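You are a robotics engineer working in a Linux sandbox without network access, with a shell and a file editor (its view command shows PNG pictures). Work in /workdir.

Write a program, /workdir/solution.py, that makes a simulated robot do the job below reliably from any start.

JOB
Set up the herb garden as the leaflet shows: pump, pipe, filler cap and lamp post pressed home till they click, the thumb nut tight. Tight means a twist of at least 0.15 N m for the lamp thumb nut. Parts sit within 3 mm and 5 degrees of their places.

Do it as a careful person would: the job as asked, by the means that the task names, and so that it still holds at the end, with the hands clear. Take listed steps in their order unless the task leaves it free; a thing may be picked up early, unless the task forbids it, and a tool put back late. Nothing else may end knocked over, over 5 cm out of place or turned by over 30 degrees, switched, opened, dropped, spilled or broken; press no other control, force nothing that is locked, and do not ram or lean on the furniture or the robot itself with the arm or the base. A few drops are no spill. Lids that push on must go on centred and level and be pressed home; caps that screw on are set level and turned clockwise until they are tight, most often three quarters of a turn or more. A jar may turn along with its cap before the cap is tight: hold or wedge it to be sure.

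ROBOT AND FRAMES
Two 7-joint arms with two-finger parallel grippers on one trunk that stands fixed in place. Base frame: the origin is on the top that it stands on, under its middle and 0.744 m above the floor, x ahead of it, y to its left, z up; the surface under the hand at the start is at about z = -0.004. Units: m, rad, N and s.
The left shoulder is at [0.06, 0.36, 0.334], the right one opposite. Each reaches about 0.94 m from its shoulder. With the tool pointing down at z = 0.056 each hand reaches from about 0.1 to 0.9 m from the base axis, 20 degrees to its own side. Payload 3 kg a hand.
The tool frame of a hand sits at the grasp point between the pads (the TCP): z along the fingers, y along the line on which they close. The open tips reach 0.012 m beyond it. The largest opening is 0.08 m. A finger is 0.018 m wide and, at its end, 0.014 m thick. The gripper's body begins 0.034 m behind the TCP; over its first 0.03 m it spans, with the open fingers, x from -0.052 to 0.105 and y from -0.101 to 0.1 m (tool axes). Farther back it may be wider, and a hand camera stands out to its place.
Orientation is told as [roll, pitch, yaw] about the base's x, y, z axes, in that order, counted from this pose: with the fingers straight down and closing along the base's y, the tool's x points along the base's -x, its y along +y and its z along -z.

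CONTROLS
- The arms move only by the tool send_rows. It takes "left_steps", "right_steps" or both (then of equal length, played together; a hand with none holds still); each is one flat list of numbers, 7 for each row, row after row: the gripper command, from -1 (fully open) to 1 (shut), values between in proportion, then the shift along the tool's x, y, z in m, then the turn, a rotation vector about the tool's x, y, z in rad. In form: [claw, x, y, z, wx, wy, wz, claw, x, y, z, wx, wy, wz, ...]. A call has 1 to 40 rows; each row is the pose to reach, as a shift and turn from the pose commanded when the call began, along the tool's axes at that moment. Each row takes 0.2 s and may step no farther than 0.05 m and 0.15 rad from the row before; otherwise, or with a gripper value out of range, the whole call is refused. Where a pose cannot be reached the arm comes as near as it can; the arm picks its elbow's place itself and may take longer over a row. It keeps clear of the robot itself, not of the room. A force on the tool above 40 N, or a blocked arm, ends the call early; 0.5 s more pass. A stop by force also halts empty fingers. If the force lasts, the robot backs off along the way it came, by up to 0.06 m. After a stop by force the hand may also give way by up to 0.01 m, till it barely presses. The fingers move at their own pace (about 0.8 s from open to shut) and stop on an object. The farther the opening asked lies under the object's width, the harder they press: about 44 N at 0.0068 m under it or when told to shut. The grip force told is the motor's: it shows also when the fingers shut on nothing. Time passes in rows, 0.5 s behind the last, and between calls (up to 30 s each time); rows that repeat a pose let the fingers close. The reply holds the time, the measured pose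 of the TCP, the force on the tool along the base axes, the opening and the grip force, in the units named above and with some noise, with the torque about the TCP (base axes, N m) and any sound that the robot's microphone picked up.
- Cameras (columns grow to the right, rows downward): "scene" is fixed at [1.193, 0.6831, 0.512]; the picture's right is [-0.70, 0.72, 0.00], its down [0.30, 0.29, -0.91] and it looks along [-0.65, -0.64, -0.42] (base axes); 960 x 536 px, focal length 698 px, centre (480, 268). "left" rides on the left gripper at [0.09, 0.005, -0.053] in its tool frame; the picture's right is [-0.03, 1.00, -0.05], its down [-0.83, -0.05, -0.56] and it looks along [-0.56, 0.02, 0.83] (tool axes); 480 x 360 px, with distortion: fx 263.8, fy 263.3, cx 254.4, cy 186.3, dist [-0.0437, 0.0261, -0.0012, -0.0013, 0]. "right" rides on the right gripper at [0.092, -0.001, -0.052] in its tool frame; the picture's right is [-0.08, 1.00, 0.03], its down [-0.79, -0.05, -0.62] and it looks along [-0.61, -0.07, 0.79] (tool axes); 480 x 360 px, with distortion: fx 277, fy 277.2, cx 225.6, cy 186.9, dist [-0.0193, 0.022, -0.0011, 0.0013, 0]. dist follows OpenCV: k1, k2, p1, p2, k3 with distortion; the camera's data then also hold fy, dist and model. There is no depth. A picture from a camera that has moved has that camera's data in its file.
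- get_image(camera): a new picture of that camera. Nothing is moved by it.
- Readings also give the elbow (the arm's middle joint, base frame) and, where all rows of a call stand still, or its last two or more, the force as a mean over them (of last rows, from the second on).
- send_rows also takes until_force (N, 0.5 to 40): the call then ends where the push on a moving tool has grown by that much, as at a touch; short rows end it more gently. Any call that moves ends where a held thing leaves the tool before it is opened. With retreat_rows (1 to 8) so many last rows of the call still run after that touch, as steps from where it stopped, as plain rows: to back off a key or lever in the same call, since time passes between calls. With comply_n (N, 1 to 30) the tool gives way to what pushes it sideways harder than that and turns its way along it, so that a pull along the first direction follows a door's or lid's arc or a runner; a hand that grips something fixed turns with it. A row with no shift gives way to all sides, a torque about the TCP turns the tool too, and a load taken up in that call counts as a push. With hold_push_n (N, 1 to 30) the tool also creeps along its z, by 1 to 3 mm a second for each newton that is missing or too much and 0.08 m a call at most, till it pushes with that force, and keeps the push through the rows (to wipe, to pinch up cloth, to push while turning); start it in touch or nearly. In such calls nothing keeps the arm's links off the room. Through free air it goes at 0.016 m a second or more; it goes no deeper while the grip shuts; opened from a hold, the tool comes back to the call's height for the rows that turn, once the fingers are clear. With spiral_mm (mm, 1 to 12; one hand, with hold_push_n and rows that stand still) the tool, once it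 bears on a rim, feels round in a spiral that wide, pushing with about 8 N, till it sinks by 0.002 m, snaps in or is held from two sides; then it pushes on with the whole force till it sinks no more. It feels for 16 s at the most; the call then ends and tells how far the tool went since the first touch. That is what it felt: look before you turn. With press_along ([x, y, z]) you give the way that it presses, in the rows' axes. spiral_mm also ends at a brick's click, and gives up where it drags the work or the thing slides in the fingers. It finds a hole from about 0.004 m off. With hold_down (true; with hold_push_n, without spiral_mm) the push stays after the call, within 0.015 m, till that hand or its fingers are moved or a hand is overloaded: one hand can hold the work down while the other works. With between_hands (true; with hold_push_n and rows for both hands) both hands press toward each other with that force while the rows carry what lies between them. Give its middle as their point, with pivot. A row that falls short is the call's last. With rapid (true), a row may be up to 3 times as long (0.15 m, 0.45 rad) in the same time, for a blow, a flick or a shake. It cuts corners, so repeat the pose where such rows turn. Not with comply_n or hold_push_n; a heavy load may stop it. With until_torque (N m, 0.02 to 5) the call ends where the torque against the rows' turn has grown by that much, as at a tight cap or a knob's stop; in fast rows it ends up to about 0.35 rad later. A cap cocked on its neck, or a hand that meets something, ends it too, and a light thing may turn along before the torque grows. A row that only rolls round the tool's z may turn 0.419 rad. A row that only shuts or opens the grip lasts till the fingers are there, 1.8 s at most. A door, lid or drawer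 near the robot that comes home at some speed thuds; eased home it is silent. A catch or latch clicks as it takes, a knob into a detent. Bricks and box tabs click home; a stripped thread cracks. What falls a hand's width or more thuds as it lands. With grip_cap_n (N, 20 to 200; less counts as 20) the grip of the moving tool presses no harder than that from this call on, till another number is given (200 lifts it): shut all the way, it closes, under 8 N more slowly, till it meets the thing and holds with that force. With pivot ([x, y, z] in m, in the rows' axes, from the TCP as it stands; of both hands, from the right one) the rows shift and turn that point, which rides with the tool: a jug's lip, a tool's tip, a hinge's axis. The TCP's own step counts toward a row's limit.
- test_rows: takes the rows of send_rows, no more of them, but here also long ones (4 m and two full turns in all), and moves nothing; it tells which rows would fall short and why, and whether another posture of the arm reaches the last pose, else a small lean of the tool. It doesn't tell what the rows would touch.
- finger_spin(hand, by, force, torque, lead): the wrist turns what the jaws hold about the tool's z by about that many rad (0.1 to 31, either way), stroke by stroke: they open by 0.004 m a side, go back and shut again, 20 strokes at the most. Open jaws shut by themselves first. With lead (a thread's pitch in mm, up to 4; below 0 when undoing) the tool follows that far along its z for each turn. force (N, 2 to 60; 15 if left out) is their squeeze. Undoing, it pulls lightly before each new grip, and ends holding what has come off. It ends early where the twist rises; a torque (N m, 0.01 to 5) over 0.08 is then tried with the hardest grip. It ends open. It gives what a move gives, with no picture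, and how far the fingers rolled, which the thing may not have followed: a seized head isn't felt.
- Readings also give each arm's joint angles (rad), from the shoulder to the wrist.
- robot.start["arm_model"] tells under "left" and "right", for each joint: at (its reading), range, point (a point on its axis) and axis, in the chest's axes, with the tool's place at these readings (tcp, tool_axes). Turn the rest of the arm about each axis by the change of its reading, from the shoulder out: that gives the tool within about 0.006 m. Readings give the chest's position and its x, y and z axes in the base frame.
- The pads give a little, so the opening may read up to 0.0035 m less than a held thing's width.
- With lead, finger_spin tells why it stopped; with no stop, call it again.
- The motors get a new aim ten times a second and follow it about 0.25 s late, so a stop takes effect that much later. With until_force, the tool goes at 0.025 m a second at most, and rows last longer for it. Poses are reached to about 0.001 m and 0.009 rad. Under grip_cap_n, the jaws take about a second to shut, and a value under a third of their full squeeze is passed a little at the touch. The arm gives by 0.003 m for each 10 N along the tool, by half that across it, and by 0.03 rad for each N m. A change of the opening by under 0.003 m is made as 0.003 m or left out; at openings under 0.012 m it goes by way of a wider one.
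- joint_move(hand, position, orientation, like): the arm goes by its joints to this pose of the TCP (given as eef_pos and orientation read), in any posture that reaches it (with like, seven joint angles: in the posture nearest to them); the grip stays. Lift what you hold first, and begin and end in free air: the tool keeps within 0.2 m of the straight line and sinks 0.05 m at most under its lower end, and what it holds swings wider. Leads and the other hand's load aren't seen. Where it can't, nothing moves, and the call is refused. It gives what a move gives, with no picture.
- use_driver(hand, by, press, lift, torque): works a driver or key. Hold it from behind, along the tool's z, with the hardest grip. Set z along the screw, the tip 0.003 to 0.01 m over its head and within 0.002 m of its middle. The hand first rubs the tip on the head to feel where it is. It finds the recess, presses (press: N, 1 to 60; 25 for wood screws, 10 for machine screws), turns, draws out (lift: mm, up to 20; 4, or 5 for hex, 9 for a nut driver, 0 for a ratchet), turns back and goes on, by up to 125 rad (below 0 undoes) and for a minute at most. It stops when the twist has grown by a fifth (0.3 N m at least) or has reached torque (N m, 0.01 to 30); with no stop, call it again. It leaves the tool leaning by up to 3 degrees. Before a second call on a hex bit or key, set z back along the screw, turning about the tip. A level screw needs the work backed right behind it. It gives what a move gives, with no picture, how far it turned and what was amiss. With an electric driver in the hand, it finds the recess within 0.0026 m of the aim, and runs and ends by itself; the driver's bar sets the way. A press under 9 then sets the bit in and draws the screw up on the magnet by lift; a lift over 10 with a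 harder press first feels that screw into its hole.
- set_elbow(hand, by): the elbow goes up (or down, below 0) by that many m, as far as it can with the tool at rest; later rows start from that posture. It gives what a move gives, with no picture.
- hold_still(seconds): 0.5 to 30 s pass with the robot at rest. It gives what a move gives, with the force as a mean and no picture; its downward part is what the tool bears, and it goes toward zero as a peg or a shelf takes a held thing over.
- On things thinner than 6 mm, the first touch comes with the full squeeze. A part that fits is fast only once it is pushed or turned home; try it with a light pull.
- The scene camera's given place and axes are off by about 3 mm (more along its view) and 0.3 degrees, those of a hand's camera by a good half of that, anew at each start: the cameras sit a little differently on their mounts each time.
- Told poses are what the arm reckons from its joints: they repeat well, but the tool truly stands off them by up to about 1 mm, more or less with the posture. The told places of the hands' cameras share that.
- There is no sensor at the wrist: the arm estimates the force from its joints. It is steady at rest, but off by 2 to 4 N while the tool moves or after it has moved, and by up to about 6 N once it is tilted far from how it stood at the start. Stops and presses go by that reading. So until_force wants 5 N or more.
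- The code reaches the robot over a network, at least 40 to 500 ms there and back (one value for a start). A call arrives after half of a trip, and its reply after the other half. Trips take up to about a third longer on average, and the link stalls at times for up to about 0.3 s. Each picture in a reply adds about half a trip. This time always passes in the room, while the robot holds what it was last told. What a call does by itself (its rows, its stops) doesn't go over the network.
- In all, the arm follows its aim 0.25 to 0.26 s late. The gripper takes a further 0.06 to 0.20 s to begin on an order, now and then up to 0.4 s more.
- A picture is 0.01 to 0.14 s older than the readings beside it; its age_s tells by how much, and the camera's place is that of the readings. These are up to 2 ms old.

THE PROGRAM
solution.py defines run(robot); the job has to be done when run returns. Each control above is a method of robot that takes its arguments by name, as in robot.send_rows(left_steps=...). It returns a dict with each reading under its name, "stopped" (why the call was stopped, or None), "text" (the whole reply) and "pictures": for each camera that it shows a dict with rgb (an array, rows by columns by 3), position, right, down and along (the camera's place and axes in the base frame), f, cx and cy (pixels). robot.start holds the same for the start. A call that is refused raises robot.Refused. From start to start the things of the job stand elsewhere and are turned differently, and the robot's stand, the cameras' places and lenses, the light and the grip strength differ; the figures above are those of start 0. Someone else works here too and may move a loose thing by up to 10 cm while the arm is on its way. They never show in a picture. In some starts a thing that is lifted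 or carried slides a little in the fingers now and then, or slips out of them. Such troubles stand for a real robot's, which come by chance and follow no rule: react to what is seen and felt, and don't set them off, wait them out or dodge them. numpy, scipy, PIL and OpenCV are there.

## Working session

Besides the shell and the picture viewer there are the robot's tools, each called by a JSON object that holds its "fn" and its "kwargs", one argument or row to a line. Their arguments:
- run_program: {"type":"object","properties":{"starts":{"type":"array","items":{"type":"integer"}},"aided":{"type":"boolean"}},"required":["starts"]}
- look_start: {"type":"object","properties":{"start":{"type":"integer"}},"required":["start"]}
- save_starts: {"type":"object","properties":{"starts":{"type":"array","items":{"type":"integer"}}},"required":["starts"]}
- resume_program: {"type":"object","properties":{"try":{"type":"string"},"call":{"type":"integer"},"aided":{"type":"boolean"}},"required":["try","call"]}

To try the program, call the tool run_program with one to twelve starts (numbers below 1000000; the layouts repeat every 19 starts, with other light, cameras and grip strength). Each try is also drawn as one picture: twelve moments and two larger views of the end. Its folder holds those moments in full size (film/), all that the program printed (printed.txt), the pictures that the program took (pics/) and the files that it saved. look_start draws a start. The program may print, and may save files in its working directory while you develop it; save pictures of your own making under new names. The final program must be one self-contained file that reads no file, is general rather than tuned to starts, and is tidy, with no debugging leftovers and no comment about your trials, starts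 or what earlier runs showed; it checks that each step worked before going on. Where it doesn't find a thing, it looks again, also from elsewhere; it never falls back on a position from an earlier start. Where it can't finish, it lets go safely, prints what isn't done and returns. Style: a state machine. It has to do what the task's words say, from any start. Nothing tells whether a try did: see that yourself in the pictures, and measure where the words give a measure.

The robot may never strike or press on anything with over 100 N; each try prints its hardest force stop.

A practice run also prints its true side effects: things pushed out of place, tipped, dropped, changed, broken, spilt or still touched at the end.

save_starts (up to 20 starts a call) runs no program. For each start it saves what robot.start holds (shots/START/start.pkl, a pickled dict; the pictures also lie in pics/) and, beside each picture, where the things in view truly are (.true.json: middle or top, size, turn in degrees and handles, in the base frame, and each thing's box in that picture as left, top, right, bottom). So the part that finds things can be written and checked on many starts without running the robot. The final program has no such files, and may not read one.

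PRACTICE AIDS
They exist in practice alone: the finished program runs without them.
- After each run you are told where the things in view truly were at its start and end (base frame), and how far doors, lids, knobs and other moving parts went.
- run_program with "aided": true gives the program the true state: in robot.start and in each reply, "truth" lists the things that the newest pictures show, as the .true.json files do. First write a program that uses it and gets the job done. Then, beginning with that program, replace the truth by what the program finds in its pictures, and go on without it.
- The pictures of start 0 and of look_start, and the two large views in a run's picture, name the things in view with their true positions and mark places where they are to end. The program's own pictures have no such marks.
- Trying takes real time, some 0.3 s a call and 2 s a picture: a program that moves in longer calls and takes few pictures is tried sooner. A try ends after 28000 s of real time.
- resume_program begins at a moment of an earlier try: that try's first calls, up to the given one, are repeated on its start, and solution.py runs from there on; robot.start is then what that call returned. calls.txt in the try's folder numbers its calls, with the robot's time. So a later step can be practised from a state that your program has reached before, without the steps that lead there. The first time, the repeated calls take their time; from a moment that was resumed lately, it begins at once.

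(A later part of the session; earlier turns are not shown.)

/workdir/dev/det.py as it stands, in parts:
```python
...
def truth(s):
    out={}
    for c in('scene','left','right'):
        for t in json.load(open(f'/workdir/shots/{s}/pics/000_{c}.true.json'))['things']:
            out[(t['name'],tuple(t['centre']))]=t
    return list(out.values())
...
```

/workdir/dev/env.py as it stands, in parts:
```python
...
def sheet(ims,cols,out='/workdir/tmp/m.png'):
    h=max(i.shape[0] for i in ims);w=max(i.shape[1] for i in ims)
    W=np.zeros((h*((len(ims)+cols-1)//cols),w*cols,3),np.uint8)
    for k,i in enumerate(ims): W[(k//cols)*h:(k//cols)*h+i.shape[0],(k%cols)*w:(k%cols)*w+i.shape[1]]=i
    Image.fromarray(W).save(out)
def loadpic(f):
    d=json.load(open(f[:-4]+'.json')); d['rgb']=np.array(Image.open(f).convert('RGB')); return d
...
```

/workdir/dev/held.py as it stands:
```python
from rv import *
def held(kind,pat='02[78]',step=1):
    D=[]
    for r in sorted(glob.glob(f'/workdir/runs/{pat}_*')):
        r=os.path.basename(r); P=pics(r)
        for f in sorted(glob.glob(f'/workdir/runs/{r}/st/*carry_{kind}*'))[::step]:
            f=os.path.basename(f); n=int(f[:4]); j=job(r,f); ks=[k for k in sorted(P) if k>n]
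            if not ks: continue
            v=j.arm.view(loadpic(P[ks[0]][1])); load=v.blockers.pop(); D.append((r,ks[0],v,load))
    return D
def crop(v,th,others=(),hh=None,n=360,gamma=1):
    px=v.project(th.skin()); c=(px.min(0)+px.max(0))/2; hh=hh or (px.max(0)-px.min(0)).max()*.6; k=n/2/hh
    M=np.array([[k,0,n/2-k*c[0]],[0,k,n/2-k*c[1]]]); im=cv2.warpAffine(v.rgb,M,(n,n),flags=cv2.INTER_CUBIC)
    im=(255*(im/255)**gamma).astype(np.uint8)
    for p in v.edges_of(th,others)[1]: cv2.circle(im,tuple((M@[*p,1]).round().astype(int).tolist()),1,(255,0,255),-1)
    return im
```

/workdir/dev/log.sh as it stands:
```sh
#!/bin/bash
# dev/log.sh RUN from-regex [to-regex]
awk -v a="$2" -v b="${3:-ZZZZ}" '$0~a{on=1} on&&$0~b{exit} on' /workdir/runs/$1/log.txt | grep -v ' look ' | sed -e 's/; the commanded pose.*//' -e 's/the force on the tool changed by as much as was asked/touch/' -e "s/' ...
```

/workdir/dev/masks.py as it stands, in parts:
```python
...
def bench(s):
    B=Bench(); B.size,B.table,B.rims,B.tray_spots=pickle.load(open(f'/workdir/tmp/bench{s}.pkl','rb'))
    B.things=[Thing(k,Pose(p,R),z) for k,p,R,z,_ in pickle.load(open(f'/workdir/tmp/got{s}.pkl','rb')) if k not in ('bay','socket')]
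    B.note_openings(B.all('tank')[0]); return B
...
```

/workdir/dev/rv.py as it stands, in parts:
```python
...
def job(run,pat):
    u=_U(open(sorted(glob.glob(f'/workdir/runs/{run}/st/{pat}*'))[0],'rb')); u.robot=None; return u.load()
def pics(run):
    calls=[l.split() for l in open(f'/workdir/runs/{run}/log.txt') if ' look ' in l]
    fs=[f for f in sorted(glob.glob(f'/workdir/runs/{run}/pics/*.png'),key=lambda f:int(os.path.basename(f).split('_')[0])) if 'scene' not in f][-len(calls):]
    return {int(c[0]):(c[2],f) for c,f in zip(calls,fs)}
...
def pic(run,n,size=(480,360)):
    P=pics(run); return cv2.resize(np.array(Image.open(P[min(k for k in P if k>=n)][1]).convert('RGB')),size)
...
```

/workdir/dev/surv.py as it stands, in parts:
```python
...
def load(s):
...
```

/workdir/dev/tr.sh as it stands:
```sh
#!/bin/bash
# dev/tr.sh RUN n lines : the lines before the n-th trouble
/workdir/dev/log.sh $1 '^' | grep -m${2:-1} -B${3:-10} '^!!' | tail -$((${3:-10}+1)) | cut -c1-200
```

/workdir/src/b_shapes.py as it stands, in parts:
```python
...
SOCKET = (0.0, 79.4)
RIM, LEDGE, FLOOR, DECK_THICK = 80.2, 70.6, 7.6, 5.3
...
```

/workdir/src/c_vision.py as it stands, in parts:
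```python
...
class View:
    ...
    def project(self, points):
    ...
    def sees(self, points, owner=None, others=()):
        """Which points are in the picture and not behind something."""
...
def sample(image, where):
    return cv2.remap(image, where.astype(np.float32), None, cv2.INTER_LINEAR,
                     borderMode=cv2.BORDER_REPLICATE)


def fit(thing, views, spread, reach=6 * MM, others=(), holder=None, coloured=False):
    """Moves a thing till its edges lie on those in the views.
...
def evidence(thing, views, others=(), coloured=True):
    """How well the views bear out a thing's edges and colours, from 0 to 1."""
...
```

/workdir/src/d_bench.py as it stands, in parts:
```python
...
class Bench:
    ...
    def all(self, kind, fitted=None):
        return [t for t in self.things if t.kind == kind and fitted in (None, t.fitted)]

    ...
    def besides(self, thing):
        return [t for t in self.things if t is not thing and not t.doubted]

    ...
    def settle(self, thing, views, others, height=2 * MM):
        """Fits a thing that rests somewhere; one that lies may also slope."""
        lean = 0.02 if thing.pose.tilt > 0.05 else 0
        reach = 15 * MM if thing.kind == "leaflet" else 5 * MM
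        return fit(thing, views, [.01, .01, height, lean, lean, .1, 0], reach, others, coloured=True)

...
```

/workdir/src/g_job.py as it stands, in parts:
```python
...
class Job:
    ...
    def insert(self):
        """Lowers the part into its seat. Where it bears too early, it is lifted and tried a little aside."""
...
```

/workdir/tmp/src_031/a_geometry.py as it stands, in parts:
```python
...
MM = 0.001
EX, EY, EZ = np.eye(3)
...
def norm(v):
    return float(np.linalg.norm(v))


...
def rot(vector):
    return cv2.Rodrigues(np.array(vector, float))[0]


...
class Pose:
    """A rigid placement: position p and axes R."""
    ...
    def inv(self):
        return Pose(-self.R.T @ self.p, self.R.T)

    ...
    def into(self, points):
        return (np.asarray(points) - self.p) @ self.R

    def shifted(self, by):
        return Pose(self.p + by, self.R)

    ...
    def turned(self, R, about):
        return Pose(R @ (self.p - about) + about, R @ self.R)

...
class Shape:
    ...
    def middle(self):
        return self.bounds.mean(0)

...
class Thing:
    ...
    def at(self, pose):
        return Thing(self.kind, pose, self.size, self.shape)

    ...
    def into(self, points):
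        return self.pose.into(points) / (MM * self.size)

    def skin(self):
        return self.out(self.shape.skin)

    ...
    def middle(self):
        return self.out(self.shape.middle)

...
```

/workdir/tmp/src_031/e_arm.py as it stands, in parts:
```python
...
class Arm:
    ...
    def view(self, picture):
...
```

View /workdir/tmp/m.png

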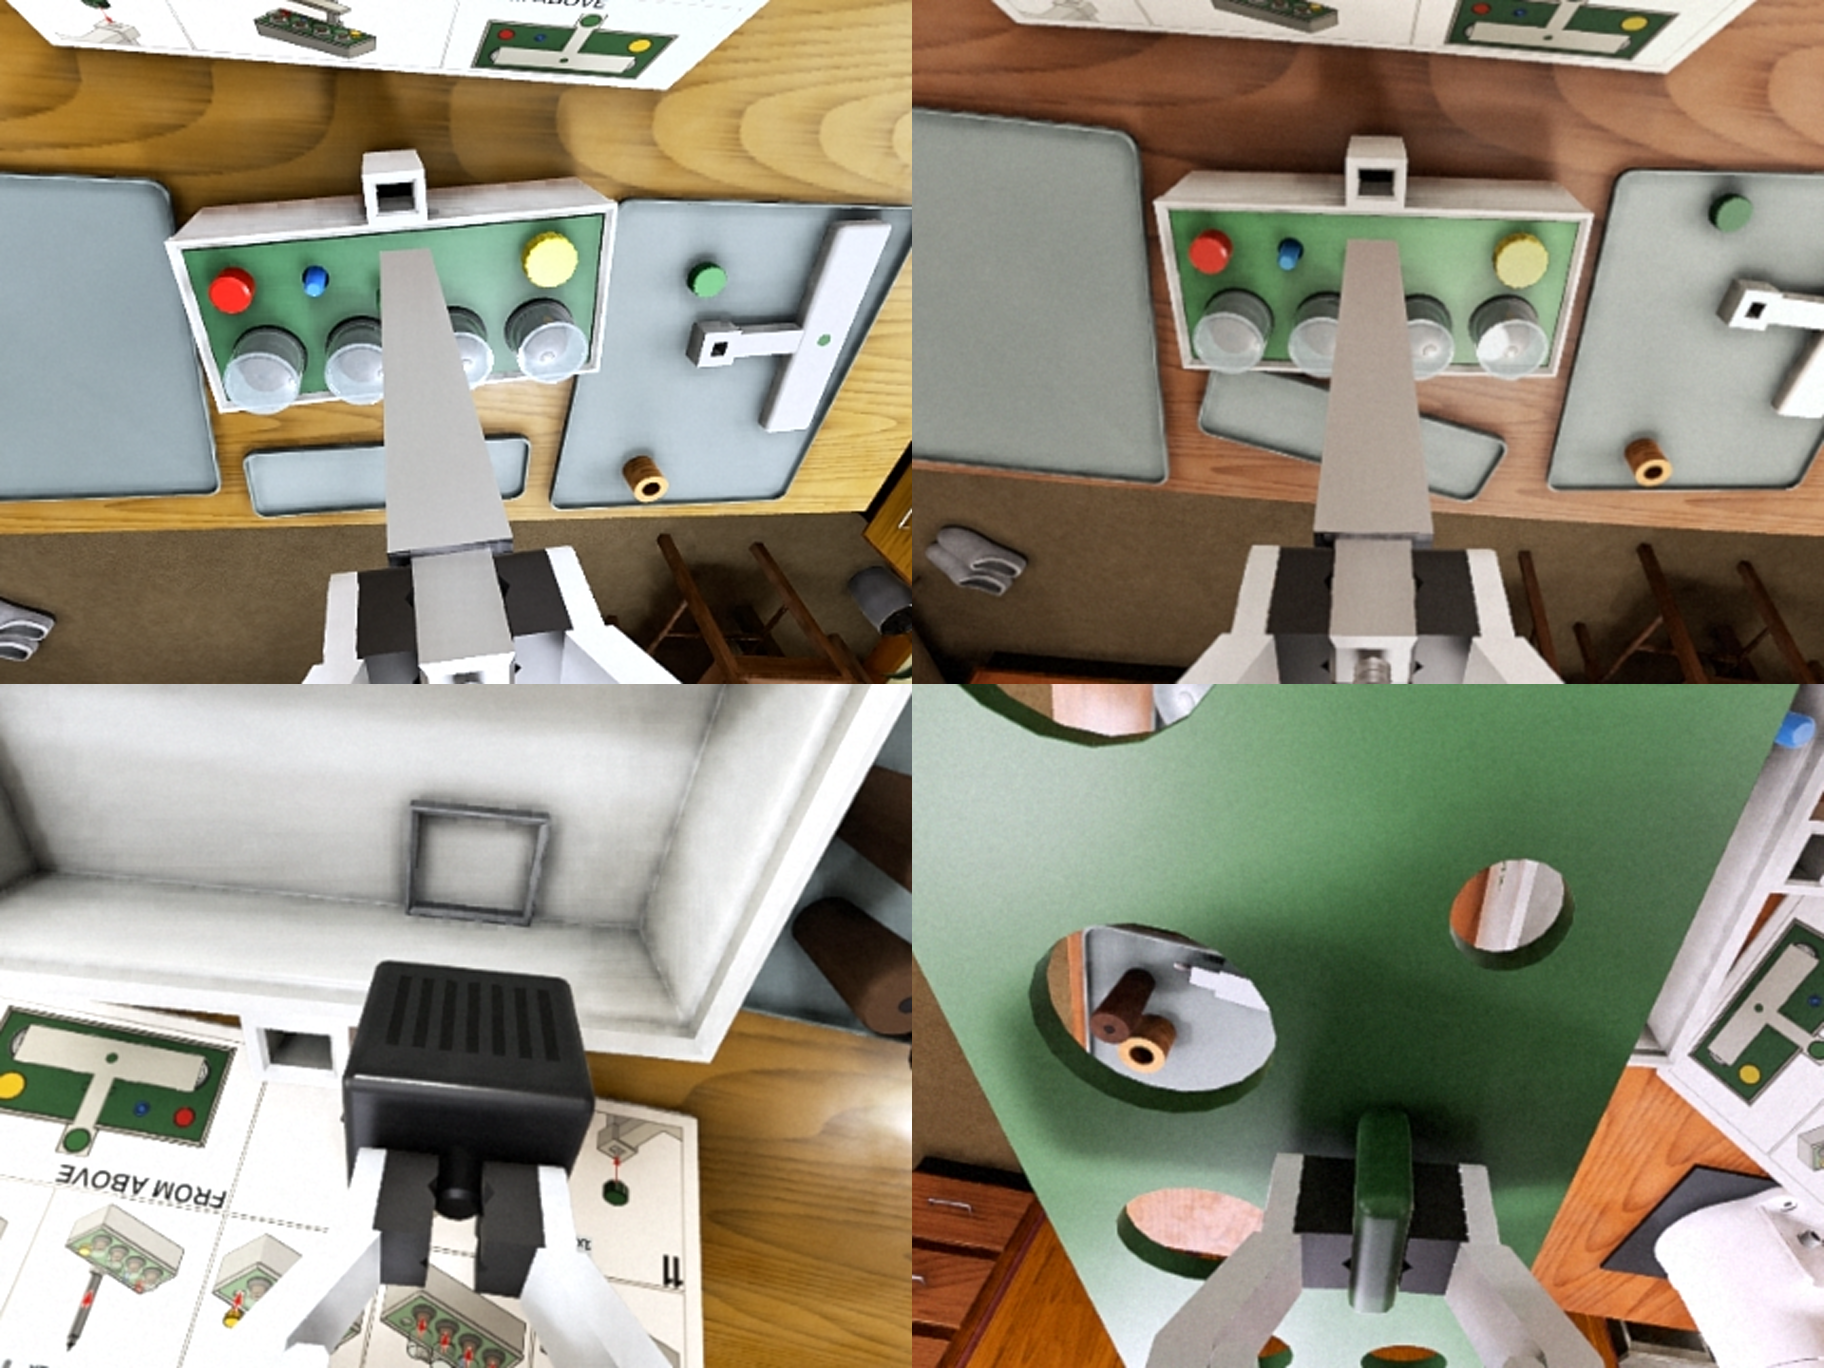

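```bash
cd /workdir && head -c 600 runs/031_start67/truth.jsonl; echo; cat > dev/tankerr.py <<'E'
import sys; sys.path.insert(0,'/workdir/dev')
from rv import *
def truths(r):
    out=[]
    for l in open(f'/workdir/runs/{r}/truth.jsonl'):
        n,T=json.loads(l); T=T['things'] if isinstance(T,dict) and 'things' in T else T
        out+=[(n,t) for t in T]
    return out
def true_tank(T,n,size):
    t=min((x for x in T if 'tank' in x[1]['name']),key=lambda x:abs(x[0]-n)+1000*(x[0]>n))[1]
    R=rot(EZ*math.radians(t['yaw'])); return Pose(np.r_[t['centre'][:2],t['foot_top_z'][0]]-R@EY*15.2*MM*size,R)
if __name__=='__main__':
  for r in sorted(glob.glob(f'/workdir/runs/{sys.argv[1]}_*')):
    r=os.path.basename(r); T=truths(r); out=[]; seen=set()
    for f in sorted(os.listdir(f'/workdir/runs/{r}/st')):
        k=f[5:-4]
        if k in seen or not(k.startswith('insert') or k=='choose_pump') or k in('insert_lamp','insert_nut','insert_plug','insert_cap'): continue
        seen.add(k); j=job(r,f); t=j.bench.all('tank')[0]; e=true_tank(T,int(f[:4]),t.size).inv()@t.pose
        out.append(f'{k[7:]}{j.arm.side[0].upper()}({e.p[0]*1e3:.1f},{e.p[1]*1e3:.1f},{e.p[2]*1e3:.1f})')
    print(r[4:],*out)
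E
dev/py dev/tankerr.py 031
```

```text
[3, [{"name": "herb garden tank", "centre": [0.435, -0.045, 0.04], "size": [0.293, 0.166, 0.084], "yaw": 109.0, "tilt": 0, "foot_top_z": [-0.002, 0.082]}, {"name": "planting deck", "centre": [0.61, -0.398, 0.016], "size": [0.278, 0.119, 0.03], "yaw": 11.0, "tilt": 0, "foot_top_z": [0.001, 0.031]}, {"name": "net pot", "centre": [0.582, 0.291, 0.028], "size": [0.052, 0.05, 0.052], "yaw": 9.0, "tilt": 0, "foot_top_z": [0.002, 0.054]}, {"name": "seed plug", "centre": [0.701, -0.197, 0.033], "corners": [[0.696, -0.212, 0.063], [0.716, -0.192, 0.063], [0.705, -0.182, 0.063], [0.686, -0.202, 0.063]],
start21 pumpR(0.8,0.4,1.0) pumpL(-0.4,-0.6,0.1) pipeR(-0.7,-0.9,0.7) deckR(-0.8,0.0,1.2) potR(-0.6,0.4,0.9) domeR(-0.7,0.7,0.9) gaugeR(-0.2,0.5,0.9) postR(0.6,0.5,0.9)
start22 pumpR(0.6,1.4,0.1) pumpL(0.6,-0.1,0.1) pipeR(0.2,0.0,0.3) deckR(-0.3,0.6,0.5) potR(-0.5,0.4,0.0) domeR(-0.1,-0.1,0.0) gaugeR(-0.5,-0.1,0.0) postR(0.4,1.3,0.0)
start24 pumpR(0.2,0.2,-0.3) pumpL(-0.4,-1.4,0.3) pipeL(-0.2,-1.4,0.5) deckR(-1.0,-0.5,0.4) potR(-1.1,-0.3,0.6) domeR(-1.1,0.1,0.6) gaugeR(-0.7,-0.5,0.6) postR(-0.7,0.3,0.6)
start52 pumpR(-1.2,0.3,-0.6) pumpL(1.0,0.0,0.1) pipeR(0.1,0.6,0.4) deckR(-1.1,-0.2,0.1) potR(-1.4,-0.1,0.1) domeR(-0.2,-0.0,0.1) gaugeR(-0.4,-1.5,0.1) postR(0.8,0.6,0.1)
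start54 pumpR(-0.7,1.2,-0.2)
start56 pumpR(0.4,0.6,1.5)
start61 pumpR(0.2,0.4,-1.0) pumpL(-0.3,-0.1,0.5) pipeR(0.7,0.7,0.9) deckR(0.5,0.1,0.5) potR(1.3,-0.9,1.7) domeR(0.8,-0.8,1.7) gaugeL(1.1,0.6,1.7) postR(1.2,0.4,1.7)
start67 pumpR(-2.0,1.5,-1.3) pumpL(-1.2,0.4,-0.2) pipeR(-0.6,-0.2,-0.1) deckR(-3.3,-1.2,0.3) potL(-1.3,0.0,0.2) domeL(-0.5,-0.4,0.2) gaugeL(-1.6,-1.4,0.2) postR(-2.3,-3.4,0.2)
```

```bash
cd /workdir && cat > tmp/t.py <<'E'
import sys; sys.path.insert(0,'/workdir/dev')
from tankerr import *
from scipy.optimize import least_squares
NAMES={'net pot':'pot','seed plug':'plug','planting deck':'deck'}
for r in sorted(glob.glob('/workdir/runs/031_*'))+sorted(glob.glob('/workdir/runs/029_*')):
  r=os.path.basename(r); T=truths(r); P=pics(r); ST=sorted(os.listdir(f'/workdir/runs/{r}/st')); O={'left':[],'right':[]}
  for f in ST:
    if not f[5:].startswith(('grasp_pot','grasp_plug','grasp_deck')): continue
    j=job(r,f); n=int(f[:4]); th=j.part; arm=j.arm
    if th.kind not in NAMES.values(): continue
    c=[t for m,t in T if NAMES.get(t['name'])==th.kind and n-6<=m<=n]
    if not c: continue
    t=min(c,key=lambda t:norm(th.middle-t['centre'])); th=th.at(th.pose.shifted(np.r_[t['centre'][:2]-th.middle[:2],t['foot_top_z'][0]-th.foot]))
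    for k in [k for k in sorted(P) if k<=n][-2:]+[k for k in P if k<24 and P[k][0]==arm.side]:
        v=view(r,k,j,60)
        if not v.sees(th.skin()).all(): continue
        s=fit(th,[v],[.003,.003,0,0,0,0,0],.003,j.bench.besides(j.part),holder=Pose(th.middle,v.pose.R))
        if s.score>.5: O[arm.side].append((v.pose.into(th.middle),v.pose.into(s.middle)))
  for side,o in O.items():
    if len(o)<10: continue
    A,B=np.array(o).transpose(1,0,2)
    def res(x):
        q=B@rot(x[3:]).T+x[:3]; return np.r_[((q[:,:2]/q[:,2:]-A[:,:2]/A[:,2:])*A[:,2:]*1e3).ravel(),x[:3]*200,x[3:]*60]
    x=least_squares(res,np.zeros(6),loss='soft_l1').x; arm=j.arms[side=='right']
    print(r[4:],side,len(o),'t',x[:3]*1e3,'deg',x[3:]*57.3,'rms',np.std(res(0*x)).round(2),np.std(res(x)).round(2),'cal',arm.mount_error@arm.mount.R*1e3)
E
dev/py tmp/t.py
```

```text
Traceback (most recent call last):
  File "/workdir/tmp/t.py", line 13, in <module>
    t=min(c,key=lambda t:norm(th.middle-t['centre'])); th=th.at(th.pose.shifted(np.r_[t['centre'][:2]-th.middle[:2],t['foot_top_z'][0]-th.foot]))
                                                                                                                    ~^^^^^^^^^^^^^^
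KeyError: 'foot_top_z'
```

```bash
cd /workdir && sed -i "s/t\['foot_top_z'\]\[0\]-th.foot/t['centre'][2]-th.middle[2]/" tmp/t.py; dev/py tmp/t.py; cp tmp/t.py dev/camerr.py
```

```text
start21 right 36 t [ 0.27 -0.52 -0.1 ] deg [-0.21 -0.18 -0.1 ] rms 0.86 0.31 cal [ 0.05 -0.86 -1.19]
start22 right 28 t [-0.06 -1.25 -0.19] deg [-0.4  -0.07 -0.13] rms 0.95 0.36 cal [ 0.02  1.48 -2.73]
start24 left 10 t [-0.35  0.41 -0.31] deg [-0.03 -0.05 -0.11] rms 0.71 0.27 cal [-1.07  0.22  3.52]
start24 right 27 t [-0.   -0.52 -0.02] deg [-0.14  0.05  0.17] rms 0.47 0.31 cal [-0.22  0.61 -0.55]
start52 right 27 t [-0.56  0.86 -0.74] deg [0.1  0.24 0.16] rms 0.8 0.64 cal [ 0.78  0.22 -0.52]
start61 right 33 t [ 0.11 -0.38 -0.1 ] deg [-0.02  0.11 -0.02] rms 0.59 0.33 cal [-0.76 -0.27 -2.61]
start67 right 27 t [-0.77  1.47  0.14] deg [ 0.04  0.49 -0.03] rms 0.98 0.43 cal [ 0.29 -2.49 -2.12]
start35 right 32 t [-0.27  0.34 -0.35] deg [-0.01  0.16 -0.12] rms 0.58 0.44 cal [-2.19 -0.89  1.35]
start36 right 27 t [-0.09  0.77 -1.01] deg [0.09 0.1  0.07] rms 0.43 0.27 cal [0.77 0.89 2.44]
start40 right 38 t [-0.51 -0.26 -0.51] deg [-0.19  0.06 -0.15] rms 0.72 0.3 cal [1.34 2.78 0.66]
start42 right 34 t [ 0.84 -0.43 -0.24] deg [-0.1  -0.11 -0.  ] rms 0.51 0.46 cal [1.12 1.4  0.37]
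start50 right 32 t [-0.52  0.25  0.48] deg [-0.15  0.21 -0.07] rms 0.66 0.36 cal [ 1.23 -0.    2.08]
```

```bash
cd /workdir && cat > tmp/t.py <<'E'
import sys; sys.path.insert(0,'/workdir/dev')
from tankerr import *
for r in sorted(glob.glob('/workdir/runs/031_*'))+sorted(glob.glob('/workdir/runs/029_*')):
  r=os.path.basename(r); P=pics(r); T=truths(r)
  for f in sorted(glob.glob(f'/workdir/runs/{r}/st/*carry_post*'))[:1]:
    f=os.path.basename(f); j=job(r,f); ns=[k for k in sorted(P) if k>int(f[:4])][:2]
    if len(ns)<2 or ns[1]-ns[0]>3: continue
    V=[]; sc=[]
    for n in ns:
        v=j.arm.view(loadpic(P[n][1])); load=v.blockers.pop(); s=fit(load,[v],[.0001,.0002,.0003,.005,.02,.001,0],.005,holder=v.tool); v.blockers.append(s); V.append(v); j.arm.load=s.at(v.tool.inv()@s.pose); sc.append(f'{s.score:.2f}{(s.pose.p-load.pose.p)[:2]*1e3}')
    h=j.host; tt=true_tank(T,ns[0],h.size); true=tt.out(np.r_[SOCKET,RIM]*MM*h.size); o=j.bench.besides(h); out=[]
    for d in (-6,-4,-2,0,2,4,6):
        g=h.at(Pose(np.r_[true[:2],h.pose.p[2]]+tt.R@EY*d*MM,h.pose.R)); g.fitted=True
        s=max((fit(g,V,[.003,.003,0,0,0,.01,0],reach,o) for reach in (.002,.005)),key=lambda s:s.score); out.append(f'{(s.pose.p-true)@tt.R[:,1]*1e3:.1f}/{s.score:.2f}')
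    print(r[4:],*sc,*out)
E
dev/py tmp/t.py; dev/tr.sh 031_start21 1 7;  dev/tr.sh 031_start21 2 12; dev/tr.sh 031_start24 1 12;  dev/tr.sh 031_start24 2 6
```

```text
start21 0.54[-6.74  0.69] 0.63[1.22 0.18] -5.6/0.54 -5.6/0.54 0.4/0.73 0.5/0.73 0.5/0.73 0.5/0.73 7.5/0.58
start22 0.67[-6.56 -1.49] 0.72[ 1.06 -0.13] -5.0/0.56 -5.0/0.56 -5.0/0.56 1.3/0.74 1.3/0.74 1.4/0.74 8.5/0.53
start24 0.55[-5.29 -3.97] 0.60[ 0.44 -0.04] -6.6/0.52 -6.6/0.52 0.2/0.78 0.2/0.78 0.2/0.78 0.2/0.78 7.0/0.61
start52 0.79[2.94 0.32] 0.82[-2.    0.36] -7.0/0.63 -7.0/0.63 0.2/0.70 0.3/0.70 0.3/0.70 6.6/0.60 6.6/0.60
start61 0.84[ 0.16 -0.49] 0.79[-0.12  0.03] -6.7/0.65 -6.7/0.65 0.3/0.72 0.3/0.72 0.3/0.72 0.3/0.72 7.8/0.57
start67 0.51[-5.59 -1.27] 0.59[-4.47 -1.18] -5.1/0.57 -5.1/0.57 -5.0/0.57 1.6/0.72 1.7/0.72 1.7/0.72 1.7/0.72
start36 0.64[ 5.17 -0.02] 0.63[0.71 0.16] -8.2/0.59 -0.5/0.68 -0.5/0.68 -0.5/0.68 -0.4/0.68 6.9/0.62 6.3/0.63
start40 0.55[-6.37  1.89] 0.63[0.99 0.28] -5.2/0.55 -5.2/0.55 1.2/0.71 1.2/0.71 1.2/0.71 1.2/0.71 7.9/0.59
start50 0.72[-3.87  0.22] 0.72[-1.55  0.84] -4.9/0.57 -4.8/0.57 -4.8/0.57 1.6/0.77 1.6/0.77 1.7/0.77 1.7/0.77
CHECK lamp call 462 t889 wall1473
  463 t890 L n2  p(458.0,-116.3,209.6) F(2,-0,2) w28.7 g0.1
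  464 t892 L n4  p(458.0,-116.4,259.7) F(1,-0,-1) w28.7 g0
    fit check lamp s0.68 d(-0.3,-0.3,-0.9) a(-0.9,3.3,-0.1) -> p(428.8,-115.3,196.9) tilt3.4
CHOOSE nut call 465 t892 wall1480
APPROACH nut call 465 t892 wall1480
  467 t896 L n10  p(471.5,144.3,162.6) F(1,0,2) w59.8 g0.1
!! TROUBLE the nut is gone
  490 t931 R n6  p(679.9,-139.7,309.9) F(-1,-1,0) w79.7 g0
  492 t934 R n5  p(479.3,-120.5,309.1) F(1,-0,-1) w79.7 g0.1
  494 t937 R n4  p(419.9,-250.7,310.1) F(1,-0,-2) w79.7 g0
    size 0.945 table -6.2 missing {} (0.3,-0.7,-2.5) (1.3,0,-0.6)
CHOOSE nut call 495 t937 wall1516
APPROACH nut call 495 t937 wall1517
  496 t941 R n7  p(440.6,-579.4,309.6) F(-3,0,0) w79.7 g0.2
  498 t944 Lset_elbow n0 {by: 0.1563780437029444} p(440.6,579.1,309.9) F(1,1,1) w79.7 g0.1
  499 t949 L n17  p(472.1,144.4,163.0) F(1,1,1) w59.8 g0.1
    fit settle nut s0.77 d(0.9,-0.7,0) a(0,0,0) -> p(472.8,143.7,-1.5)
  502 t952 Lset_elbow n0 {by: 0.030316376575809434} p(472.2,144.3,163.2) F(1,0,0) w59.8 g0.1
  503 t954 L n7  p(473.3,144.3,63.2) F(0,0,0) w39.7 g0.1
!! TROUBLE the nut is gone
    fit check deck s0.85 d(0.5,0.7,-0.1) a(0,0,0.4) -> p(427.5,0.6,64.1)
CHOOSE pot call 123 t222 wall353
APPROACH pot call 123 t222 wall356
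  125 t229 R n9  p(483.1,-281.3,201.8) F(1,-0,-0) w59.9 g0.2
    fit settle pot s0.69 d(0.7,0.3,0.1) a(0,0,0) -> p(483.9,-280.2,-2.8)
  128 t232 R n7  p(484.2,-280.0,102.2) F(0,1,0) w50.9 g0.1
    fit settle pot s0.69 d(-0.7,-0.9,1.7) a(0,0,0) -> p(483.2,-281.1,-1.0)
GRASP pot call 129 t232 wall365
    choice right cost0.2 carry w37.3 open51 gc0.0 tool(483.2,-281.1,54.0) polar(0.18,0.43,0.05,-0.00,-0.00,0.08)
  130 t234 R n3  p(483.6,-281.0,88.8) F(-0,2,-0) w50.9 g0.1
  131 t236 R n9 {uf: 6} p(483.6,-280.9,54.3) F(-0,1,0) w50.9 g0
  132 t239 R n2 {grip_cap_n: 20} p(483.6,-280.9,54.2) F(-0,2,0) w0.0 g5.8
!! TROUBLE the fingers did not close on the pot
  441 t743 L n4  p(347.2,61.4,135.1) F(-0,-2,-2) w39.8 g0
    fit check cap s0.77 d(-1.0,-0.4,0.1) a(0,0,0) -> p(346.7,61.0,60.8)
CHOOSE gauge call 442 t743 wall1191
APPROACH gauge call 442 t743 wall1191
  443 t748 L n16  p(439.9,580.4,311.4) F(-1,-2,-0) w39.8 g0.1
  445 t752 R n13  p(611.8,-177.1,221.6) F(1,1,0) w59.9 g0
!! TROUBLE the gauge is gone
```

```bash
cd /workdir && cat > tmp/t.py <<'E'
import sys; sys.path.insert(0,'/workdir/dev')
from held import *
ims=[]
for r,n,v,load in held('post','031')+held('post','029'):
    S=[]
    for a in (0,.025,-.025,.05,-.05):
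        g=load.at(load.pose.turned(rot(v.tool.R[:,1]*a),v.tool.p))
        S.append(fit(g,[v],[.0005,.0002,.0005,.005,.02,.003,0],.004,holder=v.tool))
    print(r,f'{evidence(load,[v],(),False):.2f}',*[f'{s.score:.2f}/{(s.pose.p-load.pose.p)@v.tool.R[:,0]*1e3:.1f}' for s in S])
    s=max(S,key=lambda s:s.score); print('     foot',v.tool.into(s.pose.p)*1e3,'tenon',v.tool.into(s.out([0,0,180]))*1e3,v.tool.into(load.out([0,0,180]))*1e3)
    ims.append(crop(v,s,(),None,600)[:,150:450])
sheet(ims,6)
E
dev/py tmp/t.py
```

```text
031_start21 0.52 0.78/-4.7 0.56/6.7 0.78/-4.8 0.56/6.7 0.78/-4.8
     foot [ -5.27  -0.45 170.9 ] tenon [ 0.55 -0.05  0.91] [-0.   -0.    0.34]
031_start22 0.74 0.83/0.5 0.67/6.7 0.83/0.5 0.67/6.7 0.83/0.4
     foot [  0.96  -0.65 176.25] tenon [ 0.56 -0.11  0.07] [ 0.61  0.   -0.25]
031_start24 0.61 0.75/-3.3 0.55/6.7 0.75/-3.3 0.55/6.7 0.76/-3.4
     foot [ -3.59  -0.07 177.96] tenon [-0.16 -0.01  0.24] [-0.47  0.   -0.05]
031_start52 0.72 0.78/2.8 0.78/2.9 0.78/2.7 0.63/8.8 0.76/-1.1
     foot [  3.06  -0.66 186.52] tenon [-0.31 -0.04 -0.54] [-0.19  0.   -0.98]
031_start61 0.79 0.83/0.2 0.65/5.7 0.83/0.2 0.69/6.0 0.83/0.2
     foot [ -0.28   0.42 168.41] tenon [-0.27 -0.05  1.68] [-0.31 -0.    1.29]
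031_start67 0.65 0.54/5.7 0.55/5.7 0.82/-4.2 0.55/5.7 0.82/-4.3
     foot [ -4.27  -0.13 186.94] tenon [ 0.15  0.03 -0.55] [ 0.25 -0.   -0.56]
031_start67 0.75 0.82/-1.4 0.58/6.7 0.82/-1.5 0.58/6.7 0.82/-1.5
     foot [ -1.52  -0.23 186.77] tenon [ 0.11  0.01 -0.77] [ 0.19 -0.06 -0.83]
029_start36 0.73 0.66/5.1 0.66/5.2 0.75/0.6 0.52/11.3 0.69/-2.7
     foot [  1.37  -0.08 191.29] tenon [-0.37 -0.03 -0.79] [-0.13  0.   -0.81]
029_start40 0.36 0.76/-2.9 0.55/6.5 0.76/-2.9 0.55/6.5 0.76/-3.0
     foot [ -3.71   2.14 170.05] tenon [0.07 0.12 0.13] [0.13 0.   0.3 ]
029_start42 0.70 0.79/1.0 0.77/3.9 0.79/0.9 0.62/10.4 0.79/0.8
     foot [  0.22   0.73 167.84] tenon [-0.2   0.04  0.98] [-0.32  0.    0.77]
029_start42 0.77 0.80/0.5 0.78/3.5 0.79/0.4 0.63/9.7 0.79/0.4
     foot [ -0.1    0.2  168.02] tenon [-0.34  0.1   1.16] [-0.3   0.23  1.03]
029_start50 0.77 0.71/4.0 0.71/4.1 0.80/0.2 0.55/13.0 0.80/0.1
     foot [ -0.62  -0.31 182.22] tenon [-1.37  0.04 -0.6 ] [-1.2  -0.   -0.41]
```

View /workdir/tmp/m.png

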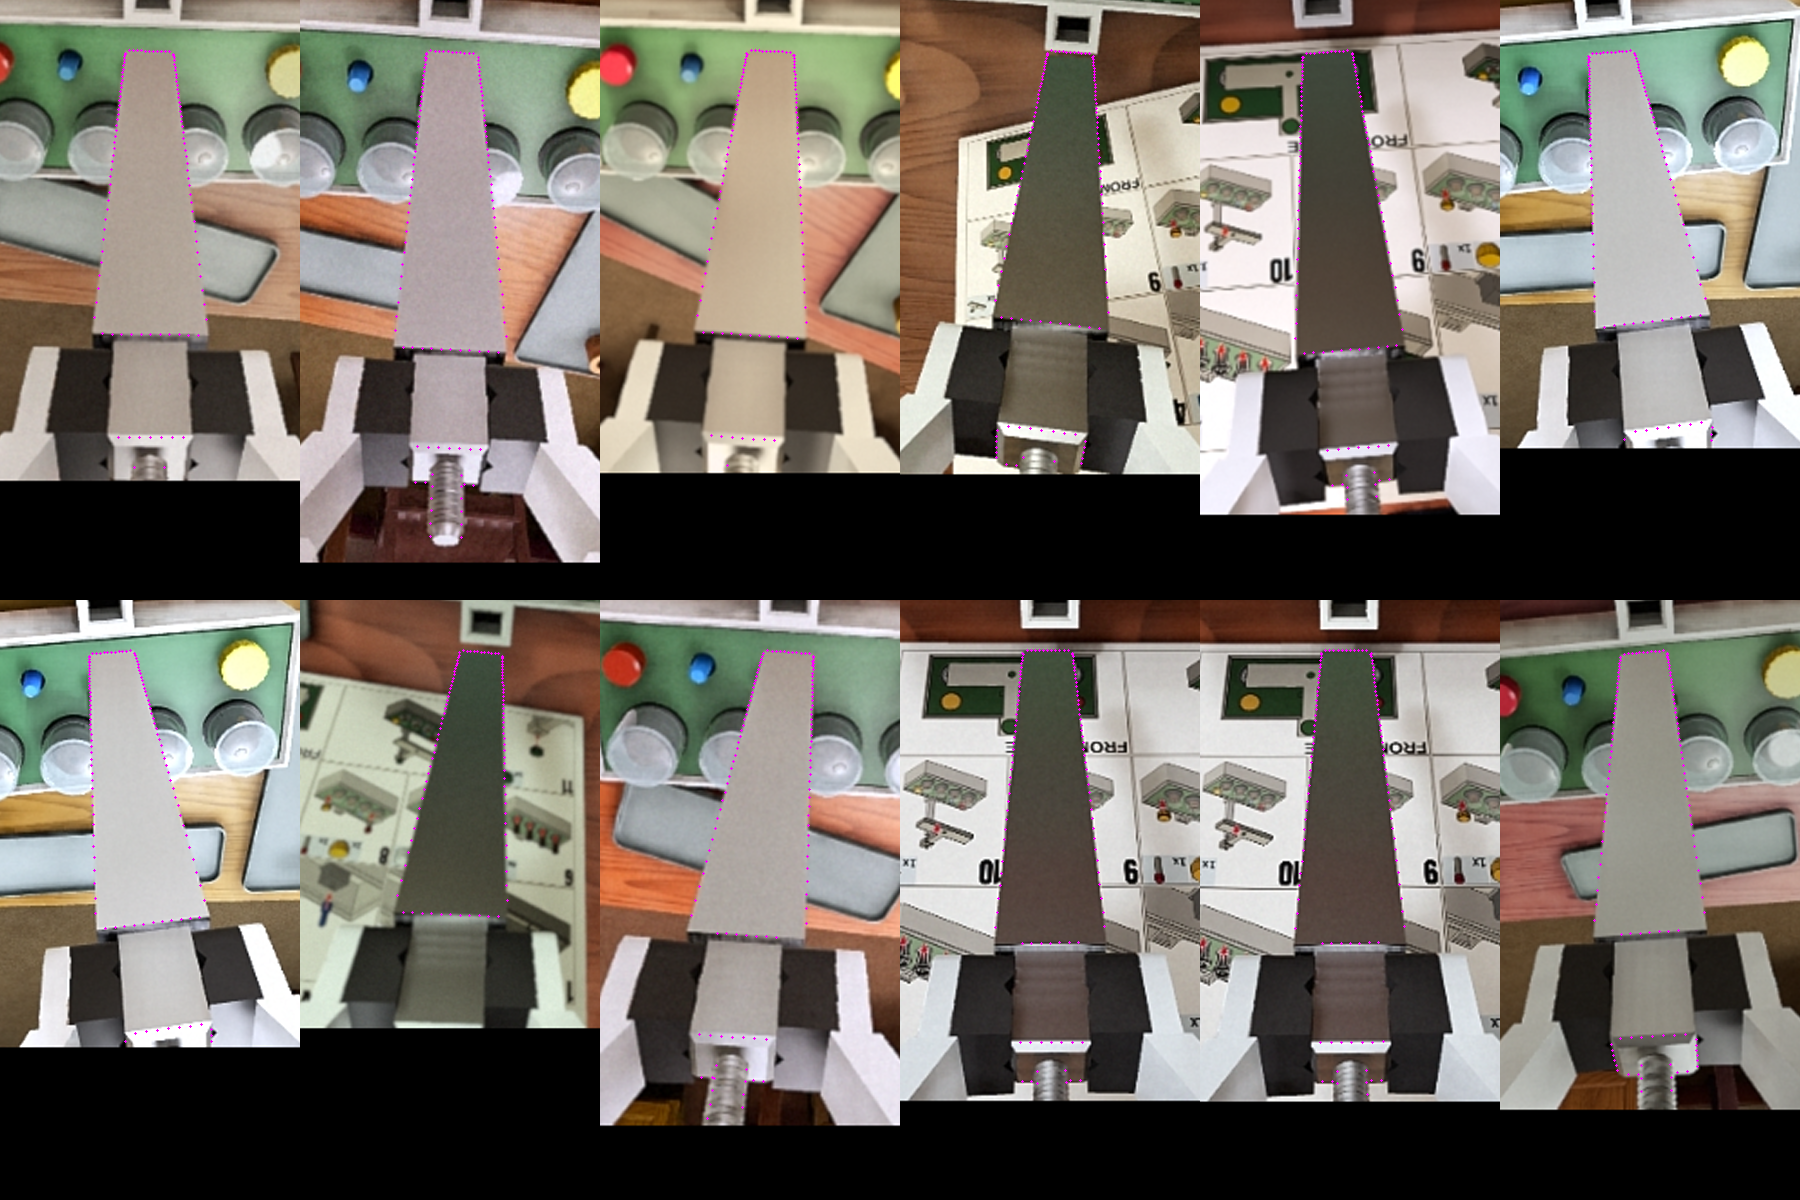

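```bash
cd /workdir && cat > tmp/t.py <<'E'
import sys; sys.path.insert(0,'/workdir/dev')
from held import *
L=[('21',468),('21',500),('21',504),('21',534),('24',129),('24',446),('24',476),('52',326),('52',329),('52',360),('61',50),('61',53)]
ims=[pic('031_start'+s,n,(450,338)) for s,n in L]
for im,l in zip(ims,L): cv2.putText(im,str(l),(5,20),0,.7,(255,255,0),2)
sheet(ims,4)
E
dev/py tmp/t.py; grep -A12 'APPROACH nut call 5' runs/031_start21/log.txt | grep fit; grep -A12 'APPROACH gauge call 47' runs/031_start24/log.txt | grep fit; grep -A12 'APPROACH plug call 35' runs/031_start52/log.txt | grep fit;
```

```text
    fit settle nut s0.53 d(-0.1,0.0,-0.0) a(0.0,-0.0,-0.0) -> p(472.8,143.7,-1.5) tilt0.0
    fit settle nut s0.57 d(-0.6,-0.5,-0.3) a(0.0,0.0,0.0) -> p(472.2,143.2,-1.8) tilt0.0
    fit settle gauge s0.69 d(0.8,1.0,0.0) a(0.0,-0.0,-0.0) -> p(612.4,-176.2,-2.7) tilt0.0
    fit settle gauge s0.69 d(-0.3,-0.3,0.2) a(0.0,-0.0,-0.0) -> p(612.1,-176.6,-2.4) tilt0.0
    fit settle plug s0.54 d(-0.7,-0.8,0.0) a(0.0,0.0,-0.0) -> p(454.5,-213.7,7.9) tilt0.0
    fit settle plug s0.59 d(0.3,0.4,0.2) a(-0.0,0.0,-0.0) -> p(454.9,-213.3,8.0) tilt0.0
```

View /workdir/tmp/m.png

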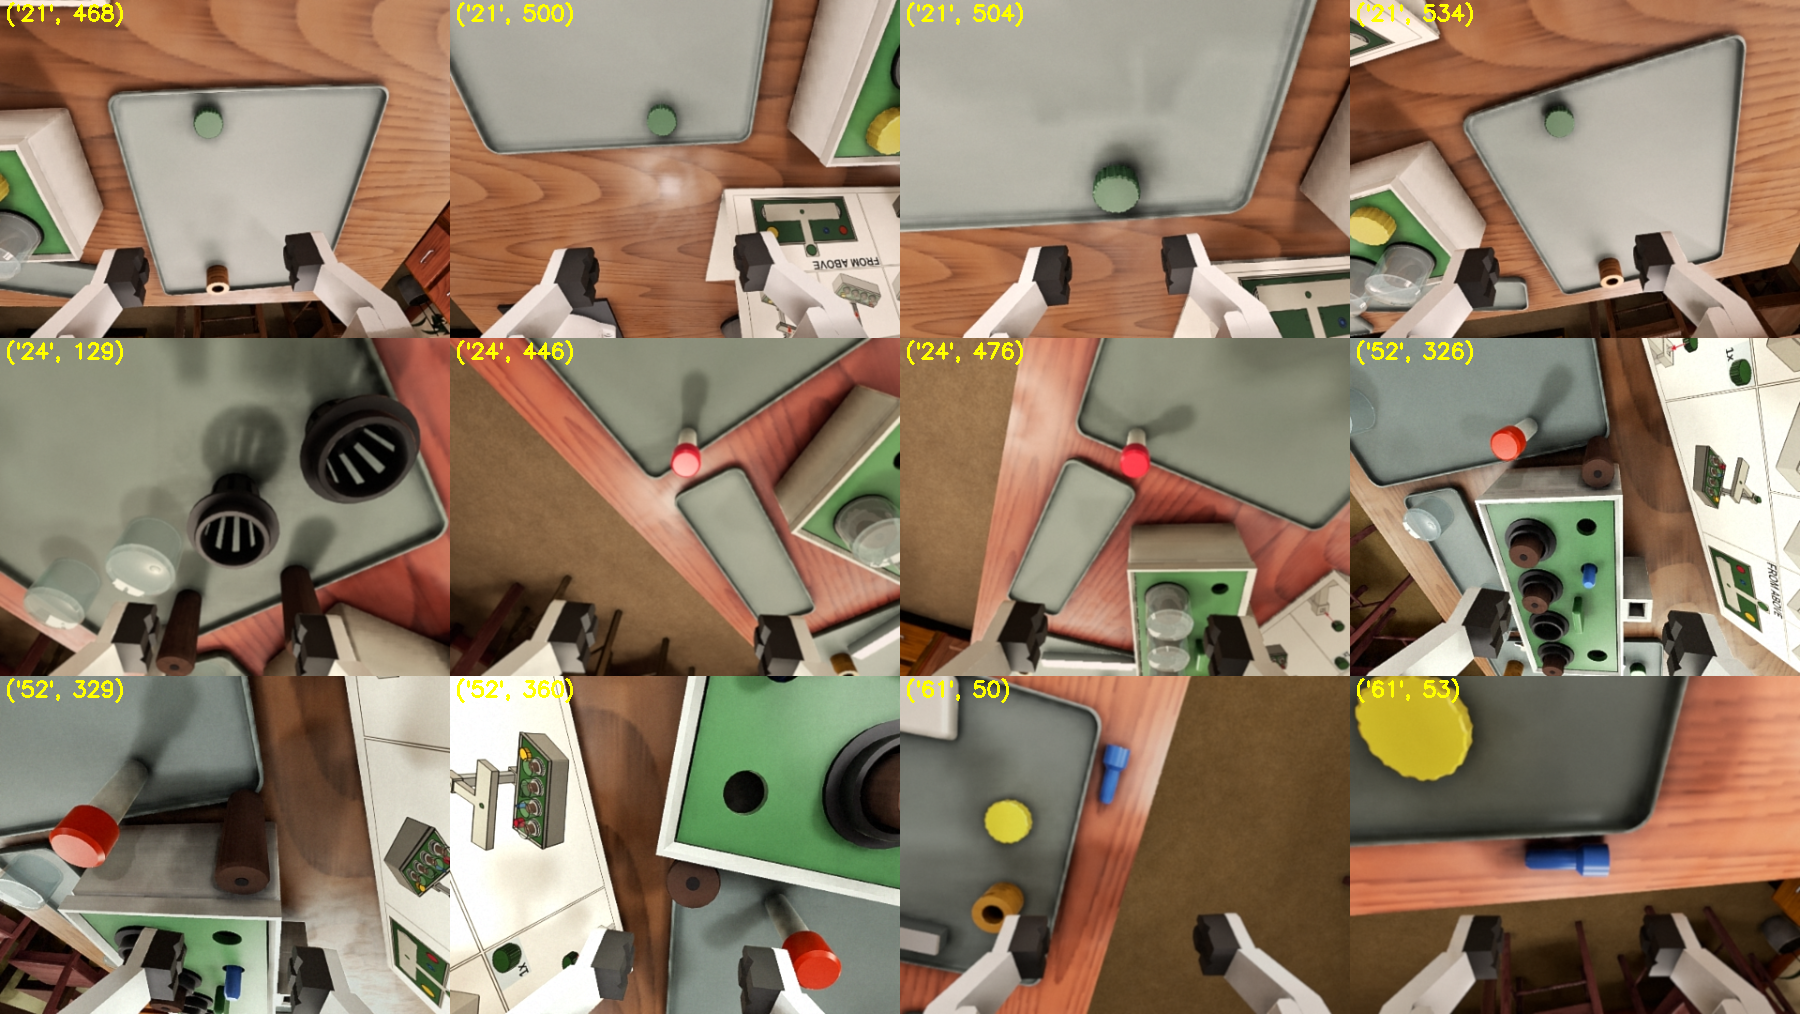

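```bash
cd /workdir && cat > dev/weak.py <<'E'
import sys; sys.path.insert(0,'/workdir/dev')
from tankerr import *
import collections
R=collections.defaultdict(list)
for r in sorted(glob.glob(f'/workdir/runs/{sys.argv[1]}_*')):
  r=os.path.basename(r); P=pics(r); ST=sorted(os.listdir(f'/workdir/runs/{r}/st'))
  for f in ST:
    if 'approach' not in f: continue
    j=job(r,f); end=min(int(s[:4]) for s in ST if int(s[:4])>int(f[:4])); b=j.bench; th=j.part; o=b.besides(th)
    for n in [k for k in sorted(P) if int(f[:4])<k<=end]:
        v=view(r,n,j,60); s=b.settle(th,[v],o,.001); e=evidence(s,[v],o,False)
        sp=np.vstack([s.out(p) for _,p in s.shape.spots]); sp=sp[v.sees(sp,s,o)]
        if not len(sp): continue
        rgb=sample(v.rgb.astype(np.float32),v.project(sp)[None])/255/v.white; hsv=cv2.cvtColor(np.median(rgb,1)[None].astype(np.float32),cv2.COLOR_RGB2HSV)[0,0]
        R[th.kind].append((s.score,e,r[4:],n,hsv))
for k,L in R.items():
    L.sort(key=lambda x:x[0]); print(k,len(L),'med',round(L[len(L)//2][0],2),*[f'| {s:.2f} e{e:.2f} {r[5:]}@{n} h{h[0]:.0f} s{h[1]:.2f} v{h[2]:.2f}' for s,e,r,n,h in L[:4]])
E
dev/py dev/weak.py '0[23][19]'; python3 - <<'E'
import json
for l in open('/workdir/runs/031_start24/truth.jsonl'):
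    n,T=json.loads(l)
    if n in(126,129) or 137<n<160 and n%3==0: print(n,[t['centre'] for t in T if 'pot' in t['name'] and t['centre'][1]<-.1])
E
```

```text
126 [[0.415, -0.293, 0.022], [0.484, -0.28, 0.022]]
129 [[0.415, -0.293, 0.022], [0.484, -0.28, 0.022]]
144 [[0.415, -0.293, 0.022], [0.494, -0.354, 0.022]]
153 [[0.415, -0.293, 0.022], [0.494, -0.354, 0.022]]
159 [[0.415, -0.293, 0.022], [0.494, -0.354, 0.022]]Traceback (most recent call last):
  File "/workdir/dev/weak.py", line 6, in <module>
    r=os.path.basename(r); P=pics(r); ST=sorted(os.listdir(f'/workdir/runs/{r}/st'))
                             ~~~~^^^
  File "/workdir/dev/rv.py", line 11, in pics
    calls=[l.split() for l in open(f'/workdir/runs/{run}/log.txt') if ' look ' in l]
                              ~~~~^^^^^^^^^^^^^^^^^^^^^^^^^^^^^^^^
FileNotFoundError: [Errno 2] No such file or directory: '/workdir/runs/021_start3/log.txt'
```

```bash
cd /workdir && sed -i "s/for r in sorted(glob.glob(f'\/workdir\/runs\/{sys.argv\[1\]}_\*')):/for r in sorted(sum((glob.glob(f'\/workdir\/runs\/{a}_*') for a in sys.argv[1:]),[])):/" dev/weak.py; dev/py dev/weak.py 029 031
```

```text
pump 71 med 0.61 | 0.23 e0.23 36@32 h196 s0.09 v0.41 | 0.24 e0.24 36@29 h250 s0.05 v0.28 | 0.37 e0.37 52@73 h30 s0.10 v0.09 | 0.43 e0.43 52@33 h350 s0.04 v0.26
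pipe 38 med 0.69 | 0.16 e0.31 42@48 h173 s0.23 v0.32 | 0.30 e0.49 42@54 h214 s0.68 v0.48 | 0.32 e0.39 61@53 h221 s0.79 v0.37 | 0.56 e0.56 42@51 h203 s0.49 v0.63
deck 22 med 0.85 | 0.66 e0.66 61@139 h126 s0.36 v0.46 | 0.67 e0.67 35@109 h115 s0.33 v0.46 | 0.67 e0.67 40@85 h120 s0.34 v0.51 | 0.68 e0.68 22@86 h117 s0.34 v0.54
pot 92 med 0.73 | 0.03 e0.05 67@323 h122 s0.06 v0.43 | 0.51 e0.51 67@326 h259 s0.01 v0.05 | 0.54 e0.54 61@227 h351 s0.04 v0.07 | 0.55 e0.55 42@228 h210 s0.07 v0.05
plug 90 med 0.77 | 0.33 e0.33 52@329 h15 s0.40 v0.17 | 0.41 e0.41 52@326 h14 s0.41 v0.24 | 0.54 e0.54 52@359 h18 s0.44 v0.24 | 0.60 e0.60 22@236 h17 s0.55 v0.22
dome 88 med 0.72 | 0.54 e0.54 36@310 h190 s0.09 v0.74 | 0.55 e0.55 50@343 h188 s0.07 v0.74 | 0.56 e0.56 35@324 h206 s0.04 v0.68 | 0.57 e0.57 35@302 h206 s0.04 v0.77
cap 23 med 0.81 | 0.00 e0.10 40@359 h161 s0.07 v0.51 | 0.04 e0.08 40@362 h67 s0.29 v0.49 | 0.68 e0.68 36@374 h76 s0.27 v1.02 | 0.73 e0.73 22@369 h58 s0.64 v0.89
gauge 23 med 0.72 | 0.28 e0.67 24@446 h350 s0.30 v0.93 | 0.36 e0.71 50@408 h350 s0.36 v0.90 | 0.39 e0.78 52@494 h4 s0.23 v0.97 | 0.64 e0.64 61@444 h3 s0.83 v0.61
post 23 med 0.84 | 0.03 e0.79 42@552 h144 s0.16 v0.30 | 0.58 e0.84 36@456 h347 s0.00 v0.56 | 0.65 e0.88 36@418 h333 s0.01 v0.62 | 0.74 e0.74 42@465 h207 s0.06 v0.99
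lamp 18 med 0.8 | 0.69 e0.69 36@491 h180 s0.01 v0.87 | 0.70 e0.70 50@469 h334 s0.02 v1.01 | 0.71 e0.71 22@452 h139 s0.01 v0.79 | 0.73 e0.73 61@503 h177 s0.03 v0.74
nut 24 med 0.53 | 0.23 e0.52 21@504 h133 s0.19 v0.64 | 0.29 e0.63 21@468 h134 s0.19 v0.63 | 0.31 e0.50 40@500 h116 s0.20 v0.71 | 0.32 e0.49 40@467 h120 s0.19 v0.66
```

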